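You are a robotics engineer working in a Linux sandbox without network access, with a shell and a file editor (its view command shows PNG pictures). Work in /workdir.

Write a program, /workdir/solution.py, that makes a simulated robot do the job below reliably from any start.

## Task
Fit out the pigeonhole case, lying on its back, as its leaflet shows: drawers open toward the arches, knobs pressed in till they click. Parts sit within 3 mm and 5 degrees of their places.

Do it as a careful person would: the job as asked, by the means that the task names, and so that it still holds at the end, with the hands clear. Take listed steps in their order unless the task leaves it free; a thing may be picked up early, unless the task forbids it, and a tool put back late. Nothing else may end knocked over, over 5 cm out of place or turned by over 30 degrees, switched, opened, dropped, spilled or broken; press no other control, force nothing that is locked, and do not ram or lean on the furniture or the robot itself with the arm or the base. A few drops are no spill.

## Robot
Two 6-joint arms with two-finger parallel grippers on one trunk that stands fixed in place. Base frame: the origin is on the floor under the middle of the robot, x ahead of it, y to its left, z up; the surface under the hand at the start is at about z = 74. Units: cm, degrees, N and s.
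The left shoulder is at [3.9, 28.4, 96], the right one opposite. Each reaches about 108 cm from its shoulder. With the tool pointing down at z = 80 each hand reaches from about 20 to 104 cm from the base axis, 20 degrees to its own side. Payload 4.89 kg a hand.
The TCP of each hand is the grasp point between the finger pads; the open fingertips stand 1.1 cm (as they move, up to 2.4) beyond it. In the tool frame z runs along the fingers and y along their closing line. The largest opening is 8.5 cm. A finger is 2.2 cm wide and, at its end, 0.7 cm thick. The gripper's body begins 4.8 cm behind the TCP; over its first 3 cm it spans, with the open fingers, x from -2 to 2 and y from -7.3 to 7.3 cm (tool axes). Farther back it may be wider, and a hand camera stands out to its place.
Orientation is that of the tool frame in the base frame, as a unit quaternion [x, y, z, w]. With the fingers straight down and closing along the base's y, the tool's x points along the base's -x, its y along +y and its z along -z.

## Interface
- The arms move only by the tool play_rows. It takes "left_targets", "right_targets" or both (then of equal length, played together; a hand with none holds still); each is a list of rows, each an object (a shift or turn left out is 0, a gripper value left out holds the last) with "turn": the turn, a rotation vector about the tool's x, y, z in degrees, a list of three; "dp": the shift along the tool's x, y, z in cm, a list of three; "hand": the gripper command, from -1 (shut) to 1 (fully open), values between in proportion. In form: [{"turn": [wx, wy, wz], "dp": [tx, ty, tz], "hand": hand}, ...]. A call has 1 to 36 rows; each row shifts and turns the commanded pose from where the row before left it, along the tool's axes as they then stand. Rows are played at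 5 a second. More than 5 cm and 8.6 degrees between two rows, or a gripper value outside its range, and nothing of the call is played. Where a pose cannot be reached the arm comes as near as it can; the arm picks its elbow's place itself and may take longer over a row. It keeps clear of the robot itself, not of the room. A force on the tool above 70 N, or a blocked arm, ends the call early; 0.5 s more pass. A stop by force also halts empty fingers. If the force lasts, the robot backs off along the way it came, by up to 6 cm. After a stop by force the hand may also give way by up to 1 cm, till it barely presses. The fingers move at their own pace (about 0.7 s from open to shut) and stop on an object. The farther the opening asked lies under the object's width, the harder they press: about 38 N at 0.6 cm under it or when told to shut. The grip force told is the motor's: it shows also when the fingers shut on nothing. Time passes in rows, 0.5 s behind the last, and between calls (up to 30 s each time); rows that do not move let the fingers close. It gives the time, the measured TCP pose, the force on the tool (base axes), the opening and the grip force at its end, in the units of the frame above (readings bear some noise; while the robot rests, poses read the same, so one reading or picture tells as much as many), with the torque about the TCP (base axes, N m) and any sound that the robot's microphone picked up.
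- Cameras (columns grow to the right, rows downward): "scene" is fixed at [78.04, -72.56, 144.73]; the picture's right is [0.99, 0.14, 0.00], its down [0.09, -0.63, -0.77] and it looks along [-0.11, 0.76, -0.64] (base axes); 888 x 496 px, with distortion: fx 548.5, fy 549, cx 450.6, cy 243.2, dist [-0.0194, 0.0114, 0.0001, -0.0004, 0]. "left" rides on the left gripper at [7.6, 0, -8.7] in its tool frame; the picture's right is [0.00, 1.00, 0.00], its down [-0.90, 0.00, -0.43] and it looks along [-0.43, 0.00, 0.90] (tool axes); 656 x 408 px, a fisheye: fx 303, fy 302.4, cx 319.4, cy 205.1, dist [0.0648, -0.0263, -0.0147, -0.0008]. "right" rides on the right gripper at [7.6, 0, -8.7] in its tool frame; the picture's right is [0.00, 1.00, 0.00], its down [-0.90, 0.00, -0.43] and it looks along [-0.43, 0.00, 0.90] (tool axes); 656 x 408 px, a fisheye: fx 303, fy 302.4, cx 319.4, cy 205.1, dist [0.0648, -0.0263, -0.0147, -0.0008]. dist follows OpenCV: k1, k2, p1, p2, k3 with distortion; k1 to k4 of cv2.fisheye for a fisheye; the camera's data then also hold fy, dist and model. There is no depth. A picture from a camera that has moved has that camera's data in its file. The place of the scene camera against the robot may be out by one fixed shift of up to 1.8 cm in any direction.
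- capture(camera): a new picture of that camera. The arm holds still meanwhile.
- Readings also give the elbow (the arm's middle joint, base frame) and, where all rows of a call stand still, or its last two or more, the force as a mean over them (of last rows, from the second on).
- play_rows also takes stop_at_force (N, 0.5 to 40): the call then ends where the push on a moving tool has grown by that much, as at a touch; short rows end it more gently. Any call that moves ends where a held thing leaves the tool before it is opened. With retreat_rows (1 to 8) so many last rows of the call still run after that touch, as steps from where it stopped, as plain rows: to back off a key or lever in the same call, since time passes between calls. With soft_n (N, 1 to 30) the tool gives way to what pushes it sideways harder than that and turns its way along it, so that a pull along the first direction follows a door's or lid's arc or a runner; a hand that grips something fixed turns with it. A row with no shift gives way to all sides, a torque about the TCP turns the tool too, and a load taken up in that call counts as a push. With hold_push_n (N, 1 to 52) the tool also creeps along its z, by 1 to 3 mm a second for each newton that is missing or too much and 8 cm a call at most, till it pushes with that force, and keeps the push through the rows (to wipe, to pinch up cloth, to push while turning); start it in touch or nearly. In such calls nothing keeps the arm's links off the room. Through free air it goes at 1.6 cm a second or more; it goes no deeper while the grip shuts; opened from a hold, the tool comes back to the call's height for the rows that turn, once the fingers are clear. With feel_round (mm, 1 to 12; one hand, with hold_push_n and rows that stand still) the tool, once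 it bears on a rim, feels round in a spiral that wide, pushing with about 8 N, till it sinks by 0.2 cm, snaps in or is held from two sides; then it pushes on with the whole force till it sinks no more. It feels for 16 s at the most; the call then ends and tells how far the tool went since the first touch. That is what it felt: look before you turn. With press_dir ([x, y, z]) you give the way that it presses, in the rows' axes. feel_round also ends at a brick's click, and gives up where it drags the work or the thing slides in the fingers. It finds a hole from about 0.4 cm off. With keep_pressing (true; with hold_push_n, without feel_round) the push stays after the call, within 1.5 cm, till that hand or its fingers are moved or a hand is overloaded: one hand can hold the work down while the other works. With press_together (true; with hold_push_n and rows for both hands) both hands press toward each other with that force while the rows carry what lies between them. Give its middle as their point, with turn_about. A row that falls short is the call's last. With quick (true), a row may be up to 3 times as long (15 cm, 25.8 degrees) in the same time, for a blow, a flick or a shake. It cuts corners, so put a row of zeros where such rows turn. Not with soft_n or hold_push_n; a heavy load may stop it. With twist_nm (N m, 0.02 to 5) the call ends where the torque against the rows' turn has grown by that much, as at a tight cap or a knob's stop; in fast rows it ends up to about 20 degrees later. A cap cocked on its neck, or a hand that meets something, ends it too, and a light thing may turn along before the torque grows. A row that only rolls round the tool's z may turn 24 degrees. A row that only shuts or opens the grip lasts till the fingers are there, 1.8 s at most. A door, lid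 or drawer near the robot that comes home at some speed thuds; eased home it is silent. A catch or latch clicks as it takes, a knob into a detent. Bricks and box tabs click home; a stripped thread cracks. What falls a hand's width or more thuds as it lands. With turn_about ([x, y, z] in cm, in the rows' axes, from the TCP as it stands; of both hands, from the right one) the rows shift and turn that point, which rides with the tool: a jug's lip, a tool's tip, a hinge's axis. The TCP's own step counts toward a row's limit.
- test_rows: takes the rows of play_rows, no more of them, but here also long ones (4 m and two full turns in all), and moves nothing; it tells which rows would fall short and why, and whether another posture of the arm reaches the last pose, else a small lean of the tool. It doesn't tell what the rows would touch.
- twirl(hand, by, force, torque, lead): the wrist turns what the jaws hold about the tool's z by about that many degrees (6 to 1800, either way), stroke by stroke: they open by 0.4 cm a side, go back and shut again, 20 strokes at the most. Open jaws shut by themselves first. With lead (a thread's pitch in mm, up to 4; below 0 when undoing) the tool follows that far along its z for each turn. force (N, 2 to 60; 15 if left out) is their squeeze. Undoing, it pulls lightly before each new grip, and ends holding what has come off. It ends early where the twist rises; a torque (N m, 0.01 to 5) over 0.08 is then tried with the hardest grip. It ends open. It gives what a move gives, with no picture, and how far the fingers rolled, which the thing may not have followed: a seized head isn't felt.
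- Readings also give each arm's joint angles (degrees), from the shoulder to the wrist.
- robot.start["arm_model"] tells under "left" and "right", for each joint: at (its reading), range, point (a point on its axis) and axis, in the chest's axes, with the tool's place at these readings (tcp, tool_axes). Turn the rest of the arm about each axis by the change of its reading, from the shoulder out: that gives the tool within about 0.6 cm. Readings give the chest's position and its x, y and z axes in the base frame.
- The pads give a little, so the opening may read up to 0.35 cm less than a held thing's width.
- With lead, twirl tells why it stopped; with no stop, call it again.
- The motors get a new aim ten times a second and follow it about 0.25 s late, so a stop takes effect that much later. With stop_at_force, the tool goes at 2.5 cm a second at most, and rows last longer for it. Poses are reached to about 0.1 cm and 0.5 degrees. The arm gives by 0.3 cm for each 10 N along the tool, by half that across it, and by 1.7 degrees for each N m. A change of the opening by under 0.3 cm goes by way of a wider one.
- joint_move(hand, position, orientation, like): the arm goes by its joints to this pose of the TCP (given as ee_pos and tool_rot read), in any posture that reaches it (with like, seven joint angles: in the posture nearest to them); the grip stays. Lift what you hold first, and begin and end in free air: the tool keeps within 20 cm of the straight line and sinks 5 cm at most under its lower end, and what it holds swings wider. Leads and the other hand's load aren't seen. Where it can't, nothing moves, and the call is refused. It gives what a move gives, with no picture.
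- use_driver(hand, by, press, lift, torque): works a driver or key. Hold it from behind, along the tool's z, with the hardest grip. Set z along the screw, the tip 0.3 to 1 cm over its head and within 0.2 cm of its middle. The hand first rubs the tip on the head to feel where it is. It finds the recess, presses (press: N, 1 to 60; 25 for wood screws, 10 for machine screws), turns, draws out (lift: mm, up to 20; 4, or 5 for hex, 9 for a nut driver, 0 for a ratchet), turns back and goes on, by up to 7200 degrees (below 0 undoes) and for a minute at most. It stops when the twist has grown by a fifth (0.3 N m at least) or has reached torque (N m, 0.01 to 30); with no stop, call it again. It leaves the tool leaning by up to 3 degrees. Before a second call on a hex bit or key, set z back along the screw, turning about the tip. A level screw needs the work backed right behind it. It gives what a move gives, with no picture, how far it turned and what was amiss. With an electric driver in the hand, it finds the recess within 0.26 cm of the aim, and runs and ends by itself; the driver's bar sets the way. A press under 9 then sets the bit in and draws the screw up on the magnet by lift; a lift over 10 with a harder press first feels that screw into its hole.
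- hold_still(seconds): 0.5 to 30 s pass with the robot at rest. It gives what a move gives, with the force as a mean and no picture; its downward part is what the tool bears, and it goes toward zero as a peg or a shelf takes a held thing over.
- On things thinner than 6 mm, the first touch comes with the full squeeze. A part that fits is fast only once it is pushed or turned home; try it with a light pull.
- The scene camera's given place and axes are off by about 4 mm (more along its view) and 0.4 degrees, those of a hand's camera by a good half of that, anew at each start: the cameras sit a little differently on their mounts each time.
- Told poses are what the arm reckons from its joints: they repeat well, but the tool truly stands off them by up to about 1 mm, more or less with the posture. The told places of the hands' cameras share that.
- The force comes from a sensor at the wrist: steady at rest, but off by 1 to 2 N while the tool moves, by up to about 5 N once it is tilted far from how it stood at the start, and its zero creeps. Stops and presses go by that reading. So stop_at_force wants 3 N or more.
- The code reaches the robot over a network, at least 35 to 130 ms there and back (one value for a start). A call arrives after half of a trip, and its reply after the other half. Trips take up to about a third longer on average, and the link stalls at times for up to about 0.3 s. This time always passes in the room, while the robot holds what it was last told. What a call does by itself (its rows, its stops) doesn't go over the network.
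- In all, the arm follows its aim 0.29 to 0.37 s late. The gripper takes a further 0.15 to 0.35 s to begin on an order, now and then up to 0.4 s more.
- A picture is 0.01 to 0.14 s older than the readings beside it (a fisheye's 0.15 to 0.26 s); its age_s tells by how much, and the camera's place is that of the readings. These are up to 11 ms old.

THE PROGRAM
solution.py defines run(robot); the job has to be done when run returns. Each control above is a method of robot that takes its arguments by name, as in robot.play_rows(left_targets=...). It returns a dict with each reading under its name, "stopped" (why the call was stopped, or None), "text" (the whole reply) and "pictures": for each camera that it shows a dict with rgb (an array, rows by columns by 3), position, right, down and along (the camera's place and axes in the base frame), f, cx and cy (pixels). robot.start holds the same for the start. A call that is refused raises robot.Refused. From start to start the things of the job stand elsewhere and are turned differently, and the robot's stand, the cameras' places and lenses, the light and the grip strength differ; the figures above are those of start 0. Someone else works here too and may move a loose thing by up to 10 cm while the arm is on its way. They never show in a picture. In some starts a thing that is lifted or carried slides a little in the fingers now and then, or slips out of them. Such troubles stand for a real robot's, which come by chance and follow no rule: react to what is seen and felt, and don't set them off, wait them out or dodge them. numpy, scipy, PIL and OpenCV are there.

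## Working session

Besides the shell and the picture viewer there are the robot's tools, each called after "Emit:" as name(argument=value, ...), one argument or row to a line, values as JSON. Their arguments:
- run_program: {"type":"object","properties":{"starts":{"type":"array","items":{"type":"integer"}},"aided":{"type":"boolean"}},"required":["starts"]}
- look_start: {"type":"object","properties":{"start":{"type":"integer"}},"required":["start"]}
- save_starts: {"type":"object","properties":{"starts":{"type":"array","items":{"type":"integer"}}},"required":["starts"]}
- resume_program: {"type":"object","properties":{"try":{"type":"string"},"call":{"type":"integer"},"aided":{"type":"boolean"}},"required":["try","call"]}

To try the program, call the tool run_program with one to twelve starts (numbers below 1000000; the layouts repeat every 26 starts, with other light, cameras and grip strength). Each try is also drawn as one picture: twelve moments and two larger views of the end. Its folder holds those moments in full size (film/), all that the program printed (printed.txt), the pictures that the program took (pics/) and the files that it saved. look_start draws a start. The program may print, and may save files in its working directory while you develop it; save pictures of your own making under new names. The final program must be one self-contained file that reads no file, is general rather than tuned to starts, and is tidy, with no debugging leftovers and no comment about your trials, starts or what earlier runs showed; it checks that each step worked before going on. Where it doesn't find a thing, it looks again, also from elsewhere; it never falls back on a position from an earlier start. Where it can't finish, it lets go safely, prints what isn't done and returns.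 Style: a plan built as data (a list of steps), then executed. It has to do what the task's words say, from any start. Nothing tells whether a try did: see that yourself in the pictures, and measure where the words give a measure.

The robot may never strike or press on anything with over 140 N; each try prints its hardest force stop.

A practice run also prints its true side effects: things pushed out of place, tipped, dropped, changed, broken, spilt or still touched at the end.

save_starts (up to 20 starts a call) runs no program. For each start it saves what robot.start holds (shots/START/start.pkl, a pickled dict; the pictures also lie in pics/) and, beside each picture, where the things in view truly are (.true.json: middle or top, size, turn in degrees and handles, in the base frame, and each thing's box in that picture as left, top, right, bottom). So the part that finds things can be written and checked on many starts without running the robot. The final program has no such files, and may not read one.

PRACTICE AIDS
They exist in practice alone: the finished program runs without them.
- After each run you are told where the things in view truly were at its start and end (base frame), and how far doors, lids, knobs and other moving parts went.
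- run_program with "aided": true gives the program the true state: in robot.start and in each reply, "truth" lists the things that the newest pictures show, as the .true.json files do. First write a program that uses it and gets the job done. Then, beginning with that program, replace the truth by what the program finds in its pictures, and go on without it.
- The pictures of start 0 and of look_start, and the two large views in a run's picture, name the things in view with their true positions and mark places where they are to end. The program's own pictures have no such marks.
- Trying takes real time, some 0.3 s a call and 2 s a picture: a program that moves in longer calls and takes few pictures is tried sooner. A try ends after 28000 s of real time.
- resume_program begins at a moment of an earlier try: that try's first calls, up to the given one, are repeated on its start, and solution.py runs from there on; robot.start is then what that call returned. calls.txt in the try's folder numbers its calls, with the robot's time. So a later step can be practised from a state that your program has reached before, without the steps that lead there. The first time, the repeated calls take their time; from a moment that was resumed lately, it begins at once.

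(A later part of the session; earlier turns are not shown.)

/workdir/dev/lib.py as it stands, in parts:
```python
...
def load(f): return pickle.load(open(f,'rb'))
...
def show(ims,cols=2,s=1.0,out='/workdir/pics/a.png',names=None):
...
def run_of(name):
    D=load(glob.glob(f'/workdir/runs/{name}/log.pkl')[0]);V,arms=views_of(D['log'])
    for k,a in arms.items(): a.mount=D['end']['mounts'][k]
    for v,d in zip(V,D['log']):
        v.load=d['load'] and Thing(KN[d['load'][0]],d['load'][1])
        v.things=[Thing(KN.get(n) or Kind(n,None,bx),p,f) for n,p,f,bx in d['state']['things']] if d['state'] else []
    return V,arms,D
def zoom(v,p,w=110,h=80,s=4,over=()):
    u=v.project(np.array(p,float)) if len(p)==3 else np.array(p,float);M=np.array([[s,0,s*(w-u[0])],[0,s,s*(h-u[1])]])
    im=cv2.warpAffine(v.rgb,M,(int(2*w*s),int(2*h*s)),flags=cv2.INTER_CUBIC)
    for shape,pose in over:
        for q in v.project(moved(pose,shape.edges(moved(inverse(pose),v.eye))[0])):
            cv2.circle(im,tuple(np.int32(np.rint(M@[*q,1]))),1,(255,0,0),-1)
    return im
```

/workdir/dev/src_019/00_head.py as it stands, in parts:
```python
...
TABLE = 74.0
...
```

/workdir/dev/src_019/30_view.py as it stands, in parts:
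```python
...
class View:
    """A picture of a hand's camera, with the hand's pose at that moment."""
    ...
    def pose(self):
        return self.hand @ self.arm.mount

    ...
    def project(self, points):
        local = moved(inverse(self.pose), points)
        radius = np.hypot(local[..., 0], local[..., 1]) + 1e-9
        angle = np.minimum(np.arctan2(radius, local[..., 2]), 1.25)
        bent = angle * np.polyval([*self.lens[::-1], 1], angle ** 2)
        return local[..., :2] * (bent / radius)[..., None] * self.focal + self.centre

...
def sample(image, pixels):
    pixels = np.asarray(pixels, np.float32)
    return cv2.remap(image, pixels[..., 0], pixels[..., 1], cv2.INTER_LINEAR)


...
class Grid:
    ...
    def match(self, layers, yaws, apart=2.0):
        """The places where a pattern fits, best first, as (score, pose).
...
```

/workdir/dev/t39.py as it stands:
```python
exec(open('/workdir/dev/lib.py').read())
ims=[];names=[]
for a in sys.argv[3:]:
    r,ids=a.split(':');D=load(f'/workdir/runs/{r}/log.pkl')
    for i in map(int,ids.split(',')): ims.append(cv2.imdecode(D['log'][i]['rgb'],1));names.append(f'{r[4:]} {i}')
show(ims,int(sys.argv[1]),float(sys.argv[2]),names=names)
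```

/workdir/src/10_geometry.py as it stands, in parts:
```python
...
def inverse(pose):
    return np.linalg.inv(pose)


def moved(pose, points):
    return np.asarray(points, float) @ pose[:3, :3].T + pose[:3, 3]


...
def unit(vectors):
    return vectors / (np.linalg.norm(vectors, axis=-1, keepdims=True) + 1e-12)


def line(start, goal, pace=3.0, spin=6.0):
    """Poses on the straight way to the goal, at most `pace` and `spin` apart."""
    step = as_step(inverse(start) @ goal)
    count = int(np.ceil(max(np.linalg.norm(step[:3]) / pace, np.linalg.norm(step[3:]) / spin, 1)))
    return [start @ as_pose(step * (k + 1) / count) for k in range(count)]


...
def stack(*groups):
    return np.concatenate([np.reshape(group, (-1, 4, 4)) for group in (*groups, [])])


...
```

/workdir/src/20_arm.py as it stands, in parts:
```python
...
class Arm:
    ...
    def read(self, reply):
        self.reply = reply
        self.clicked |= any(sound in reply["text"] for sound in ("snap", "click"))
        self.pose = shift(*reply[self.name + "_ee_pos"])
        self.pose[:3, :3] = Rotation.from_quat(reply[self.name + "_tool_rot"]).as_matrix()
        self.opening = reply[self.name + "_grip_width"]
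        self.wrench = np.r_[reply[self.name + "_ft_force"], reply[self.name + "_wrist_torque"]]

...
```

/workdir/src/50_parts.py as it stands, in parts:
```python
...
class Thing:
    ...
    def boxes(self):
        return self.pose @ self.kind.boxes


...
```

```bash
cd /workdir; cat > dev/t53.py <<'E'
exec(open('/workdir/dev/lib.py').read())
import re
out=[]
for n in (0,5,10,16,20):
    D=load(f'/workdir/runs/020_start{n}/log.pkl')
    for l in open(f'/workdir/runs/020_start{n}/notes.txt'):
        m=re.match(r'\S+ \S+ v(\d+) DROP (\w+) (\d+) \[(.*?)\] \[(.*?)\]',l)
        if m: v0=int(m[1]);kind=m[2];k=int(m[3]);spot=np.array(m[4].split(),float);org=np.array(m[5].split(),float)
        m=re.match(r'\S+ \S+ v(\d+) SEEN',l)
        if m:
            v1=int(m[1]);before={tuple(t['centre']) for i in range(v0+1) for t in (D['log'][i]['truth'] or [])}
            new={}
            for i in range(v0+1,v1+1):
                for t in D['log'][i]['truth']:
                    if kind in t['name'] and tuple(t['centre']) not in before: new[tuple(t['centre'])]=t
            print(n,v0,v1,kind,k,spot[:2],org[:2],[(t['centre'],t['tilt'],t['yaw'],t['foot_top_z']) for t in new.values()])
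            out.append((n,v0,v1,kind,k,spot,org,list(new.values())))
pickle.dump(out,open('/workdir/dev/drops.pkl','wb'))
print(out[0][-1])
E
OMP_NUM_THREADS=1 python dev/t53.py
```

```text
0 29 38 divider 3 [50.75 32.07] [41.93 36.97] [([47.8, 31.4, 80.0], 25, -45.0, [76.0, 84.1]), ([45.3, 33.5, 78.6], 0, -45.0, [74.4, 82.9]), ([49.0, 29.9, 78.7], 7, -45.0, [74.4, 82.9])]
0 41 50 slat 0 [79.7  -9.45] [79.65 -9.38] [([79.4, -9.5, 78.7], 4, -45.0, [74.4, 82.9])]
0 53 62 drawer 0 [40.2   9.58] [40.14  9.51] [([9.5, -36.1, 1.9], 90, 71.0, [0.0, 3.8])]
0 65 74 valance 5 [71.62  2.17] [ 62.13 -15.68] [([68.5, -5.7, 75.0], 8, -24.0, [74.0, 75.9])]
0 77 83 knob 8 [86.94 -3.66] [92.52 -9.33] []
0 86 95 drawer 1 [41.44 18.79] [33.95 18.2 ] [([28.8, -19.3, 1.9], 90, 169.0, [0.0, 3.8])]
0 98 107 slat 8 [62.31 14.81] [82.8  -6.31] [([65.2, 9.6, 75.1], 90, -55.0, [74.8, 75.4])]
0 110 119 divider 0 [45.34 33.61] [45.33 33.52] [([45.4, 33.6, 78.6], 0, -45.0, [74.4, 82.9])]
5 30 39 divider 2 [49.69 26.05] [42.   29.94] [([45.4, 27.7, 80.2], 14, -45.0, [76.0, 84.5]), ([45.6, 26.2, 78.7], 7, -45.0, [74.4, 82.9])]
5 42 51 slat 5 [70.28 -5.23] [ 79.69 -16.47] [([66.4, -2.5, 78.7], 90, -174.0, [74.8, 82.5])]
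5 54 63 drawer 0 [38.14  8.55] [38.14  8.67] [([35.8, 13.7, 75.9], 90, 119.0, [74.0, 77.8])]
5 66 75 valance 0 [77.79 13.88] [77.06 13.38] [([76.0, 13.6, 74.4], 0, -95.0, [74.0, 74.9])]
5 78 87 knob 5 [65.05 -4.61] [ 70.88 -22.3 ] []
5 90 99 drawer 2 [47.33 -2.44] [44.86 -2.33] [([43.4, 9.4, 76.1], 90, -135.0, [74.0, 78.1]), ([35.3, 14.2, 75.9], 90, 118.0, [74.0, 77.8])]
5 102 111 slat 5 [ 80.78 -11.57] [ 82.78 -13.26] [([81.3, -11.9, 80.2], 0, -69.0, [76.0, 84.5])]
10 32 41 slat 3 [ 55.92 -44.48] [ 57.89 -58.  ] [([57.1, -59.4, 79.9], 90, 176.0, [76.0, 83.7])]
10 44 53 drawer 1 [ 33.68 -14.92] [ 27.72 -11.21] [([20.0, -26.0, 76.4], 141, 90.0, [71.9, 80.9])]
10 56 65 valance 3 [ 41.82 -52.78] [ 36.02 -53.48] [([37.2, -57.1, 74.4], 180, 142.0, [74.0, 74.9])]
10 68 77 knob 2 [ 52.71 -58.09] [ 55.31 -67.84] []
10 80 89 drawer 8 [ 40.81 -21.03] [ 37.01 -14.85] [([23.6, -23.0, 78.4], 137, -88.0, [74.0, 82.7])]
10 92 101 slat 3 [ 54.49 -52.76] [ 53.5  -57.95] [([48.8, -58.0, 78.6], 5, -90.0, [74.4, 82.9]), ([53.8, -53.5, 76.3], 90, -77.0, [76.0, 76.6]), ([62.8, -60.1, 76.0], 87, 161.0, [75.1, 76.9])]
10 104 113 divider 8 [ 49.97 -23.63] [50.87 -3.28] [([49.7, -23.6, 79.0], 0, -90.0, [74.8, 83.3])]
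16 30 39 divider 5 [57.72 30.93] [52.36 33.72] [([48.8, 37.2, 78.7], 1, -45.0, [74.4, 82.9]), ([57.2, 36.0, 83.7], 92, 119.0, [82.9, 84.6])]
16 42 48 slat 2 [88.95  2.13] [89.42  0.38] [([86.1, -3.0, 78.6], 6, -45.0, [74.4, 82.9]), ([85.8, -0.4, 79.9], 26, -45.0, [75.9, 83.9])]
16 51 60 drawer 8 [65.35 31.08] [42.34 15.05] [([66.4, 27.6, 76.7], 90, 100.0, [74.8, 78.6])]
16 63 72 valance 0 [69.37 -1.25] [68.86 -1.65] [([60.1, -10.0, 74.4], 0, -20.0, [74.0, 74.9])]
16 75 84 knob 8 [71.2  -4.31] [ 67.37 -12.13] []
16 87 96 drawer 2 [41.82 20.5 ] [33.31 22.27] [([35.7, 32.6, 78.2], 0, -52.0, [74.0, 82.5]), ([44.6, 23.3, 77.0], 77, 119.0, [74.0, 80.0])]
16 99 105 slat 1 [92.24  4.3 ] [92.54  3.49] [([96.3, -0.3, 79.9], 97, 135.0, [75.5, 84.2])]
16 108 117 divider 5 [49.17 39.45] [45.6  40.55] [([49.4, 40.9, 80.3], 10, -63.0, [76.0, 84.5]), ([49.2, 37.0, 78.7], 5, -45.0, [74.4, 82.9]), ([57.2, 36.1, 83.7], 92, 119.0, [82.9, 84.5])]
20 29 38 divider 8 [59.77 30.47] [52.28 33.84] [([56.5, 34.3, 76.4], 75, -45.0, [74.3, 78.5])]
20 41 49 slat 5 [85.62 11.14] [83.2  -5.82] [([78.4, 13.6, 75.1], 90, 161.0, [74.8, 75.4])]
20 52 61 drawer 3 [42.58 28.99] [31.25 29.61] [([43.0, 20.3, 78.2], 0, -71.0, [74.0, 82.5]), ([53.4, 14.9, 76.1], 90, -136.0, [74.0, 78.2]), ([45.5, 8.2, 75.9], 90, -45.0, [74.0, 77.8])]
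20 64 73 valance 3 [62.82  5.76] [59.91  5.56] [([61.5, 3.9, 74.4], 180, 27.0, [74.0, 74.9])]
20 76 85 knob 8 [58.14  9.66] [52.89  3.29] []
20 88 97 drawer 2 [47.94 19.79] [43.   20.38] [([49.7, 14.6, 78.7], 70, -135.0, [74.0, 83.5]), ([53.6, 14.9, 76.1], 90, -135.0, [74.0, 78.2]), ([45.4, 8.0, 75.9], 90, -45.0, [74.0, 77.8])]
20 100 106 slat 0 [86.25 -2.65] [86.31 -2.68] [([75.3, -0.5, 74.6], 90, 149.0, [74.3, 74.9])]
20 109 118 divider 5 [56.59 34.95] [48.88 37.22] [([56.9, 32.1, 77.0], 103, 135.0, [75.2, 78.7]), ([57.8, 33.7, 76.1], 77, -45.0, [74.3, 77.9])]
[{'name': 'grooved divider', 'centre': [47.8, 31.4, 80.0], 'size': [1.0, 14.6, 8.5], 'yaw': -45.0, 'tilt': 25, 'foot_top_z': [76.0, 84.1]}, {'name': 'grooved divider', 'centre': [45.3, 33.5, 78.6], 'size': [1.0, 14.6, 8.5], 'yaw': -45.0, 'tilt': 0, 'foot_top_z': [74.4, 82.9]}, {'name': 'grooved divider', 'centre': [49.0, 29.9, 78.7], 'size': [1.0, 14.6, 8.5], 'yaw': -45.0, 'tilt': 7, 'foot_top_z': [74.4, 82.9]}]
```

```bash
cd /workdir; grep -l -E "left the tool|not in the fingers" runs/01[789]*/notes.txt runs/020*/notes.txt | while read f; do echo == $f; grep -n -B4 -E "left the tool" $f | grep -v -E "feel|pick " | cut -c1-200; done; echo; for f in runs/019*/notes.txt runs/020*/notes.txt; do echo $f $(grep -c " move " $f) $(grep " held " $f | awk '{z=$9+0; if (z<-0.15) printf "%s:%s ", $1, z}'); done
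```

```text
== runs/019_start15/notes.txt
535-1561s c997 v134 move valance -12.30 right [71.81 -18.82 74.90] G(7.7,90,0.0,0.0) 90.00 -10.00 1.00
538-1582s c1012 v137 shut 7.71 [0.02 0.00 -0.09 0.00 0.09 -0.00] 0.57 [0.00 -0.06 0.00 -0.00 -0.00 -0.00]
539:1588s c1014 v137   > play_rows [] heard: thud | stopped in row 9 (right hand): the held thing left the tool; the commanded pose is now the measured one
== runs/019_start19/notes.txt
== runs/019_start2/notes.txt
139-517s c321 v50 move slat 4.10 left [89.50 7.47 82.90] G(0.6,0.0,0.0,0.0) 180.00 -10.00 1.00
142-538s c336 v53 shut 0.60 [0.01 0.00 0.01 -0.00 0.25 0.00] 0.77 [0.02 0.01 0.00 0.00 0.00 0.00]
143:541s c337 v53   > play_rows [] stopped in row 13 (left hand): the held thing left the tool; the commanded pose is now the measured one
== runs/019_start4/notes.txt
== runs/020_start10/notes.txt
49-149s c80 v26 cand knob 2.10 1.75 0.98 [54.23 -74.47 76.70]
52-182s c95 v29 shut 0.99 [0.00 -0.00 -0.08 0.00 0.11 -0.00] 0.87 [-0.02 0.00 0.00 -0.00 -0.00 -0.00]
53:186s c96 v29   > play_rows [] heard: thud | stopped in row 13 (right hand): the held thing left the tool; the commanded pose is now the measured one
== runs/020_start12/notes.txt
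== runs/020_start4/notes.txt
438-1374s c734 v98 move knob True right [84.25 -19.85 74.96] G(1.8847009496127731,105.00000000000001,0,0.0) 144.54 0.04 2.14
441-1441s c750 v101 shut 1.63 [-0.01 -0.00 -0.02 -0.00 0.13 0.00] 0.00 [-0.00 0.00 -0.00 -0.00 -0.00 0.00]
442:1458s c753 v101   > play_rows ['stop_at_force'] stopped in row 24 (right hand): the held thing left the tool; the commanded pose is now the measured one

runs/019_start11/notes.txt 22
runs/019_start12/notes.txt 13 453s:-0.72 718s:-0.25
runs/019_start15/notes.txt 26 468s:-1.02
runs/019_start17/notes.txt 22
runs/019_start19/notes.txt 20
runs/019_start2/notes.txt 7 302s:-1.02 305s:-1.01 669s:-0.76 749s:-0.5
runs/019_start21/notes.txt 21
runs/019_start22/notes.txt 20
runs/019_start25/notes.txt 23
runs/019_start4/notes.txt 7
runs/019_start7/notes.txt 18 1124s:-0.26
runs/019_start8/notes.txt 21 559s:-0.74 648s:-0.52
runs/020_start0/notes.txt 0
runs/020_start10/notes.txt 0
runs/020_start12/notes.txt 16 464s:-0.28 972s:-0.22
runs/020_start13/notes.txt 0
runs/020_start16/notes.txt 0
runs/020_start18/notes.txt 0
runs/020_start19/notes.txt 12 778s:-0.49
runs/020_start20/notes.txt 0
runs/020_start22/notes.txt 13
runs/020_start23/notes.txt 15
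runs/020_start4/notes.txt 14 406s:-0.72 506s:-0.27
runs/020_start5/notes.txt 0
```

```bash
cd /workdir; for r in 019_start19 019_start4 020_start12 019_start12 019_start22; do echo == $r; grep -B5 -A1 "not in the fingers" runs/$r/notes.txt | grep -v -E "feel|pick " | cut -c1-180; done; python - <<'E'
exec(open('/workdir/dev/lib.py').read())
D=load('/workdir/runs/020_start10/log.pkl')
for i in (28,30,31,32,33,34):
    print(i,[(t['centre'],t['tilt'],t['yaw']) for t in D['log'][i]['truth'] if 'divider' in t['name']])
E
```

```text
== 019_start19
1217s c776 v106 trouble the knob is not where it was
1243s c790 v110 move knob 12.30 right [79.76 -29.99 76.70] G(1.6,30,0,0.0) -150.00 -0.00 0.00
1268s c803 v112 trouble the knob is not in the fingers
1295s c817 v116 move knob 12.30 right [79.71 -30.10 76.70] G(1.6,30,0,0.0) 30.00 -0.00 0.00
== 019_start4
570s c318 v50 move slat 4.10 right [89.89 -13.33 82.90] G(0.6,0.0,0.0,0.0) 180.00 10.00 1.05
592s c333 v53 shut 0.61 [0.04 -0.00 -0.01 -0.00 0.27 0.00] 1.00 [0.00 0.01 0.00 0.00 0.00 0.00]
596s c334 v53   > play_rows [] heard: thud
596s c334 v53 trouble the slat is not in the fingers
795s c442 v86 move slat 4.10 right [93.05 -10.31 82.90] G(0.6,0.0,0.0,0.0) 180.00 -20.00 4.65
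== 020_start12
1461s c798 v107 move knob 12.30 right [53.44 -3.14 74.96] G(1.6,90,0.3,0.0) -90.00 50.14 4.26
1500s c814 v110 shut 1.56 [0.06 0.00 0.00 -0.00 0.23 0.00] 0.73 [0.01 0.01 0.05 -0.00 -0.00 -0.02]
1504s c815 v110   > play_rows [] heard: thud
1504s c815 v110 trouble the knob is not in the fingers
1535s c829 v114 cand knob 2.10 1.48 0.61 [42.87 8.15 76.70]
--
1535s c829 v114 cand knob 0.70 1.80 0.56 [42.34 8.90 75.02]
1535s c829 v114 move knob 12.30 right [43.22 7.95 75.04] G(1.6,90,0.3,0.0) -90.00 39.76 4.24
1562s c841 v117 shut 1.56 [-0.00 0.00 -0.05 0.00 -0.04 -0.00] 0.75 [0.02 0.00 0.02 -0.00 -0.03 -0.14]
1566s c842 v117 trouble the knob is not in the fingers
1601s c857 v121 cand knob 2.10 1.58 0.63 [52.39 -2.05 76.70]
== 019_start12
== 019_start22
28 [([50.8, 1.5, 78.6], 0, -90.0), ([50.8, -3.3, 78.6], 0, -90.0), ([50.8, -8.1, 78.6], 0, -90.0)]
30 [([50.7, 16.6, 0.5], 90, -167.0), ([50.8, -3.3, 78.6], 0, -90.0), ([50.8, -8.1, 78.6], 0, -90.0)]
31 [([50.7, 16.6, 0.5], 90, -167.0), ([50.8, -3.3, 78.6], 0, -90.0), ([50.8, -8.1, 78.6], 0, -90.0)]
32 [([50.7, 16.6, 0.5], 90, -167.0), ([50.8, -3.3, 78.6], 0, -90.0), ([50.8, -8.1, 78.6], 0, -90.0)]
33 [([50.7, 16.6, 0.5], 90, -167.0), ([50.8, -3.3, 78.6], 0, -90.0), ([50.8, -8.1, 78.6], 0, -90.0)]
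34 [([50.7, 16.6, 0.5], 90, -167.0), ([50.8, -3.3, 78.6], 0, -90.0), ([50.8, -8.1, 78.6], 0, -90.0)]
```

```bash
cd /workdir; OMP_NUM_THREADS=1 python dev/t39.py 3 0.9 020_start0:31,35,37 020_start5:55,59,62 020_start16:43,46,48 020_start20:53,58,60; python -c "
import cv2;print(cv2.__version__,hasattr(cv2,'createLineSegmentDetector'))"
```

```text
4.12.0 True
```

View /workdir/pics/a.png

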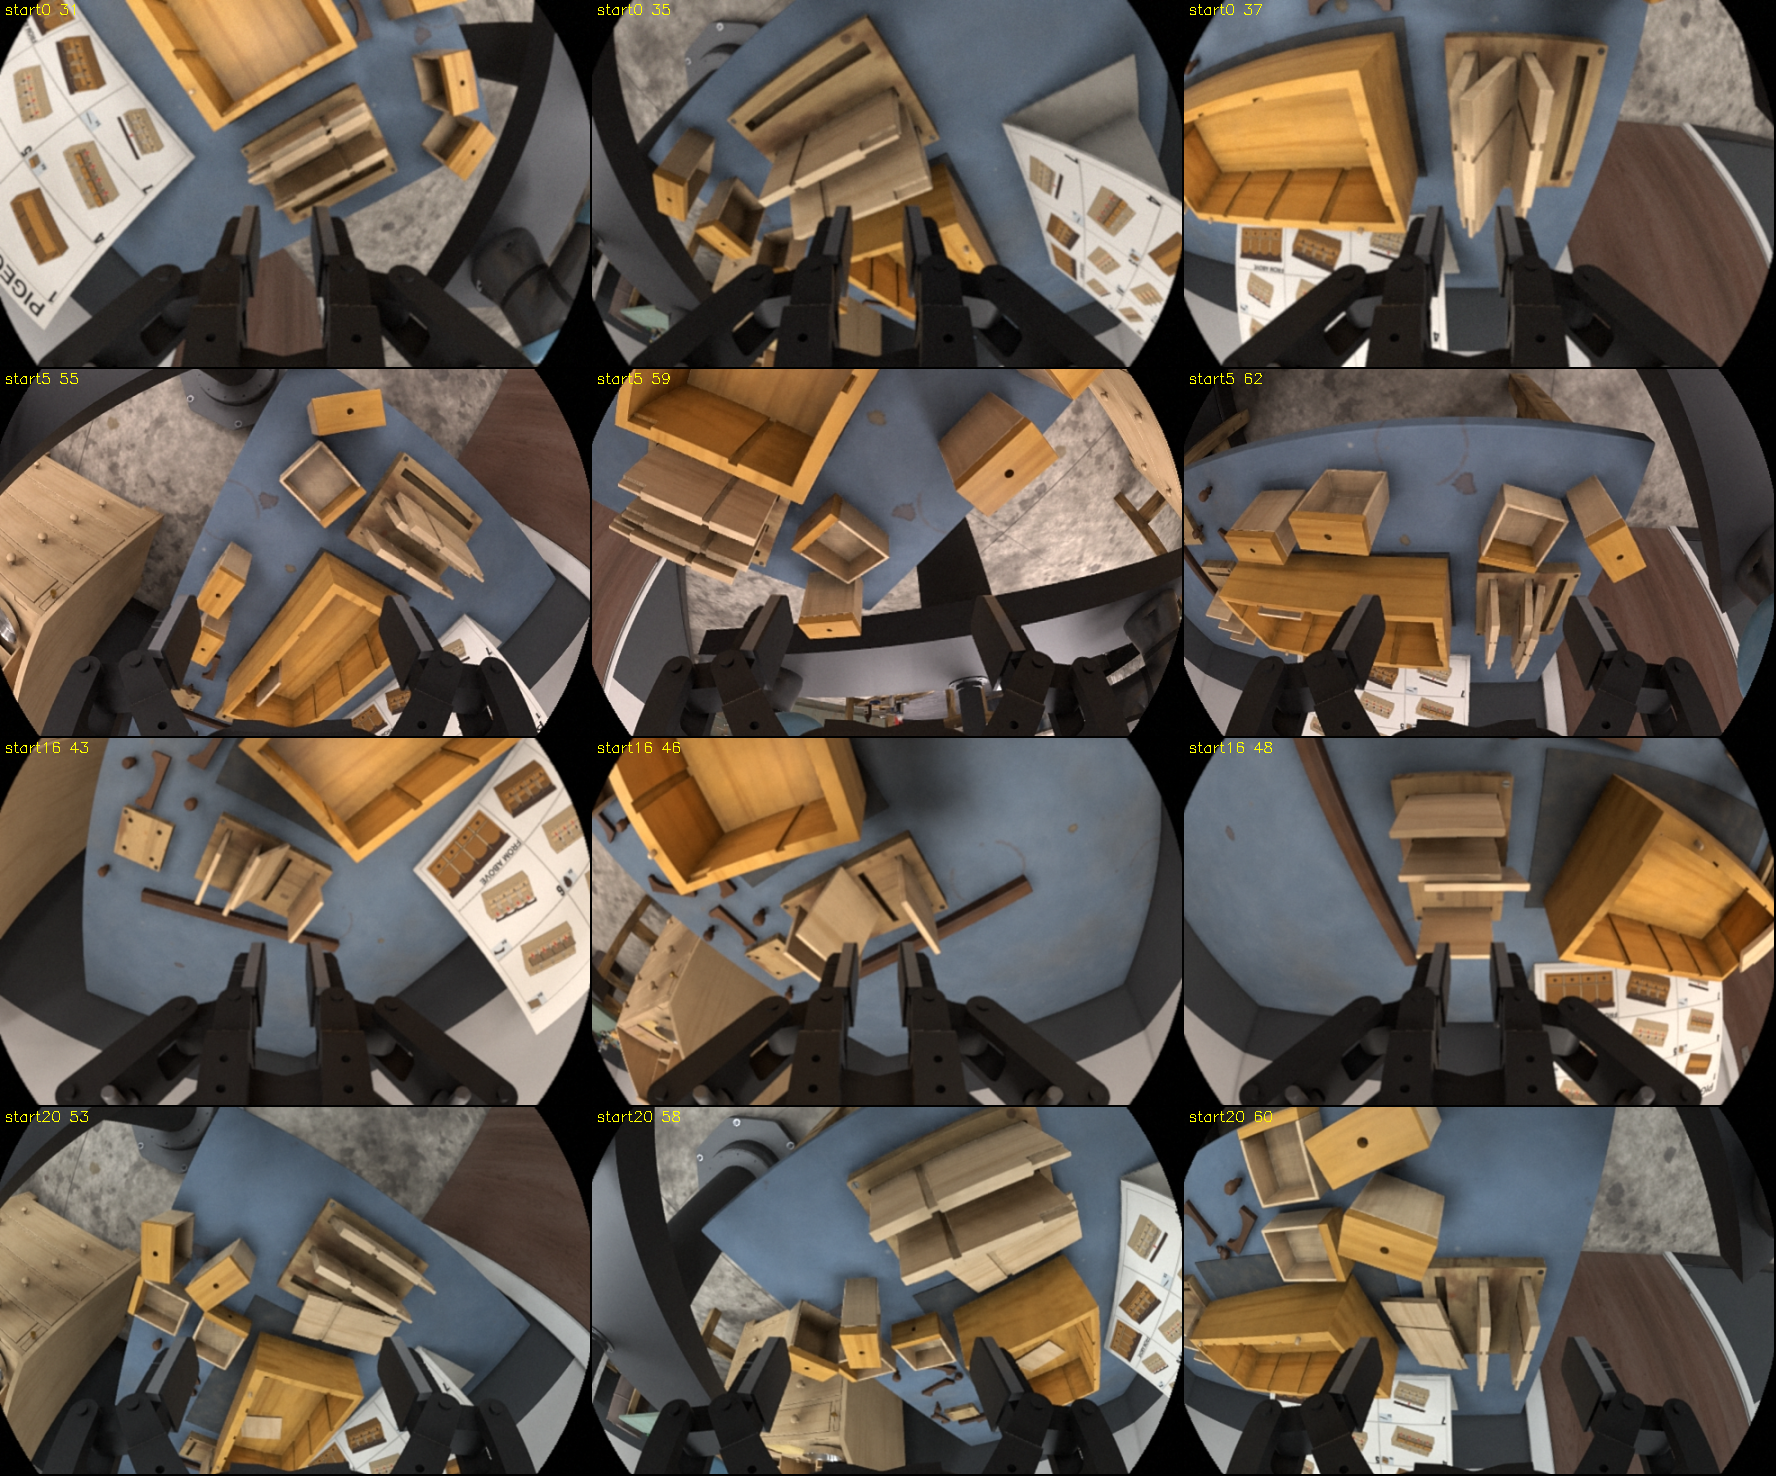

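```bash
cd /workdir
cat > dev/lines.py <<'E'
FLAT=np.array([450,300])
def _strokes(self):
    rays=np.dstack([(np.mgrid[:2*FLAT[0],:2*FLAT[1]].T-FLAT)/300,np.ones(2*FLAT[::-1])])
    pixels=self.project(moved(self.pose,rays))
    ends=cv2.createLineSegmentDetector(scale=0.8,quant=1.2).detect(sample(self.rgb,pixels)[...,0].copy())[0].reshape(-1,2,2)
    usable=sample(self.usable,pixels)
    lengths=np.linalg.norm(ends[:,0]-ends[:,1],axis=1)
    keep=(sample(usable,ends.mean(1)[None])[0]>0.9)&(lengths>10)
    ends=ends[keep][np.argsort(lengths[keep])]
    rays=unit(np.dstack([(ends-FLAT)/300,np.ones((len(ends),2))]))@self.pose[:3,:3].T
    marks=np.where(usable>0.9,-1,-2).astype(np.float32)
    for k,(a,b) in enumerate(np.int32(16*ends)): cv2.line(marks,a,b,k,4,shift=4)
    return rays,unit(np.cross(rays[:,0],rays[:,1])),marks.astype(int),ends
View.strokes=functools.cached_property(_strokes);View.strokes.__set_name__(View,'strokes')
def drawn(self,points,ways):
    """1 where a stroke runs through the point in its direction; and whether it's in the picture"""
    rays,normals,marks,_=self.strokes
    local=moved(inverse(self.pose),points)
    x,y=np.moveaxis(np.rint(300*local[...,:2]/np.maximum(local[...,2:],0.1)+FLAT).clip(0,2*FLAT-1).astype(int),-1,0)
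    k=marks[y,x]
    return (k>=0)&(abs(np.sum(normals[k]*ways,-1))<0.07),k>-2
def within(points,boxes,margin):
    size=np.linalg.norm(boxes[:,:3,:3],axis=1)
    return np.any([np.all(abs(moved(inverse(b),points))<1+margin/s,-1) for b,s in zip(boxes,size)],0)
def rods(views,spot,known,radius=22):
    out=[]
    ts=np.linspace(0.05,0.95,8)[:,None]
    for v in views:
        rays,normals,_,_=v.strokes
        cands=[];ids=[]
        for w in views:
            if w is v: continue
            r2,n2,_,_=w.strokes
            t=(n2@(w.eye-v.eye))/(rays@n2.T)      # n,2,m
            P=v.eye+t.transpose(0,2,1)[...,None]*rays[:,None]   # n,m,2,3
            L=np.linalg.norm(P[:,:,0]-P[:,:,1],axis=-1);mid=P.mean(2)
            ok=(abs(normals@n2.T)<0.97)&(L>1.5)&(L<15.5)&np.all(abs(P[...,2]-TABLE-9)<9.3,2)&(np.linalg.norm(mid[...,:2]-spot[:2],axis=-1)<radius)
            s=unit(mid-w.eye)
            ok&=np.minimum(np.sum(s*r2[:,0],-1),np.sum(s*r2[:,1],-1))>np.sum(r2[:,0]*r2[:,1],-1)
            cands.append(P[ok]);ids.append(np.nonzero(ok)[0])
        P=np.concatenate(cands);ids=np.concatenate(ids)
        pts=P[:,:1]+ts*(P[:,1:]-P[:,:1]);way=unit(P[:,1:]-P[:,:1])
        votes=sum(drawn(w,pts,way)[0].mean(1) for w in views)
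        for k in np.unique(ids):
            j=np.flatnonzero(ids==k);j=j[votes[j].argmax()]
            if votes[j]>2.7 and within(pts[j],known,0.25).mean()<0.7: out.append((votes[j]*np.linalg.norm(P[j,0]-P[j,1]),P[j]))
    out.sort(key=lambda e:-e[0]);kept=[]
    for s,P in out:
        if not any(np.linalg.norm(np.cross(P-Q[0],unit(Q[1]-Q[0])),axis=1).max()<0.25 and np.linalg.norm(P.mean(0)-Q.mean(0))<np.linalg.norm(Q[1]-Q[0])/2 for Q in kept): kept.append(P)
    return np.array(kept)
E
cat > dev/t54.py <<'E'
exec(open('/workdir/dev/lib.py').read());exec(open('/workdir/dev/lines.py').read())
drops=load('/workdir/dev/drops.pkl');ims=[];R={}
for i in map(int,sys.argv[1:]):
    n,v0,v1,kind,k,spot,org,tr=drops[i]
    if n not in R: R[n]=run_of(f'020_start{n}')
    V=R[n][0][v0+1:v1+1]
    known=stack(*[t.boxes for t in V[0].things if t.kind.name!=kind])
    t=time.time();[v.strokes for v in V];t1=time.time();rs=rods(V,spot,known);print(i,kind,[len(v.strokes[0]) for v in V],len(rs),t1-t,time.time()-t1)
    for v in (V[1],V[-2]):
        c=np.array(tr[0]['centre']);im=zoom(v,c,130,100,2.2);u=v.project(c)
        for P in rs[:80]:
            q=(v.project(P[0]+np.linspace(0,1,8)[:,None]*(P[1]-P[0]))-u+(130,100))*2.2
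            cv2.polylines(im,[np.int32(q)],False,(255,0,0),1)
        ims.append(im)
show(ims,4,0.8)
E
OMP_NUM_THREADS=1 python dev/t54.py 0 10 23 32 29 30
```

```text
0 divider [380, 405, 478, 545, 346, 432, 287, 429, 416] 708 1.5779643058776855 14.689605236053467
10 drawer [512, 517, 467, 458, 584, 361, 557, 456, 528] 1143 1.7021121978759766 33.519203186035156
23 slat [320, 372, 338, 341, 337, 279] 320 0.9710538387298584 3.4141929149627686
32 drawer [502, 436, 523, 590, 502, 518, 510, 514, 415] 1115 1.4747014045715332 33.02798652648926
29 divider [382, 454, 511, 658, 350, 455, 310, 446, 424] 746 1.4824678897857666 16.00390934944153
30 divider [402, 510, 529, 540, 464, 475, 315, 386, 509] 785 1.5404045581817627 18.333747148513794
```

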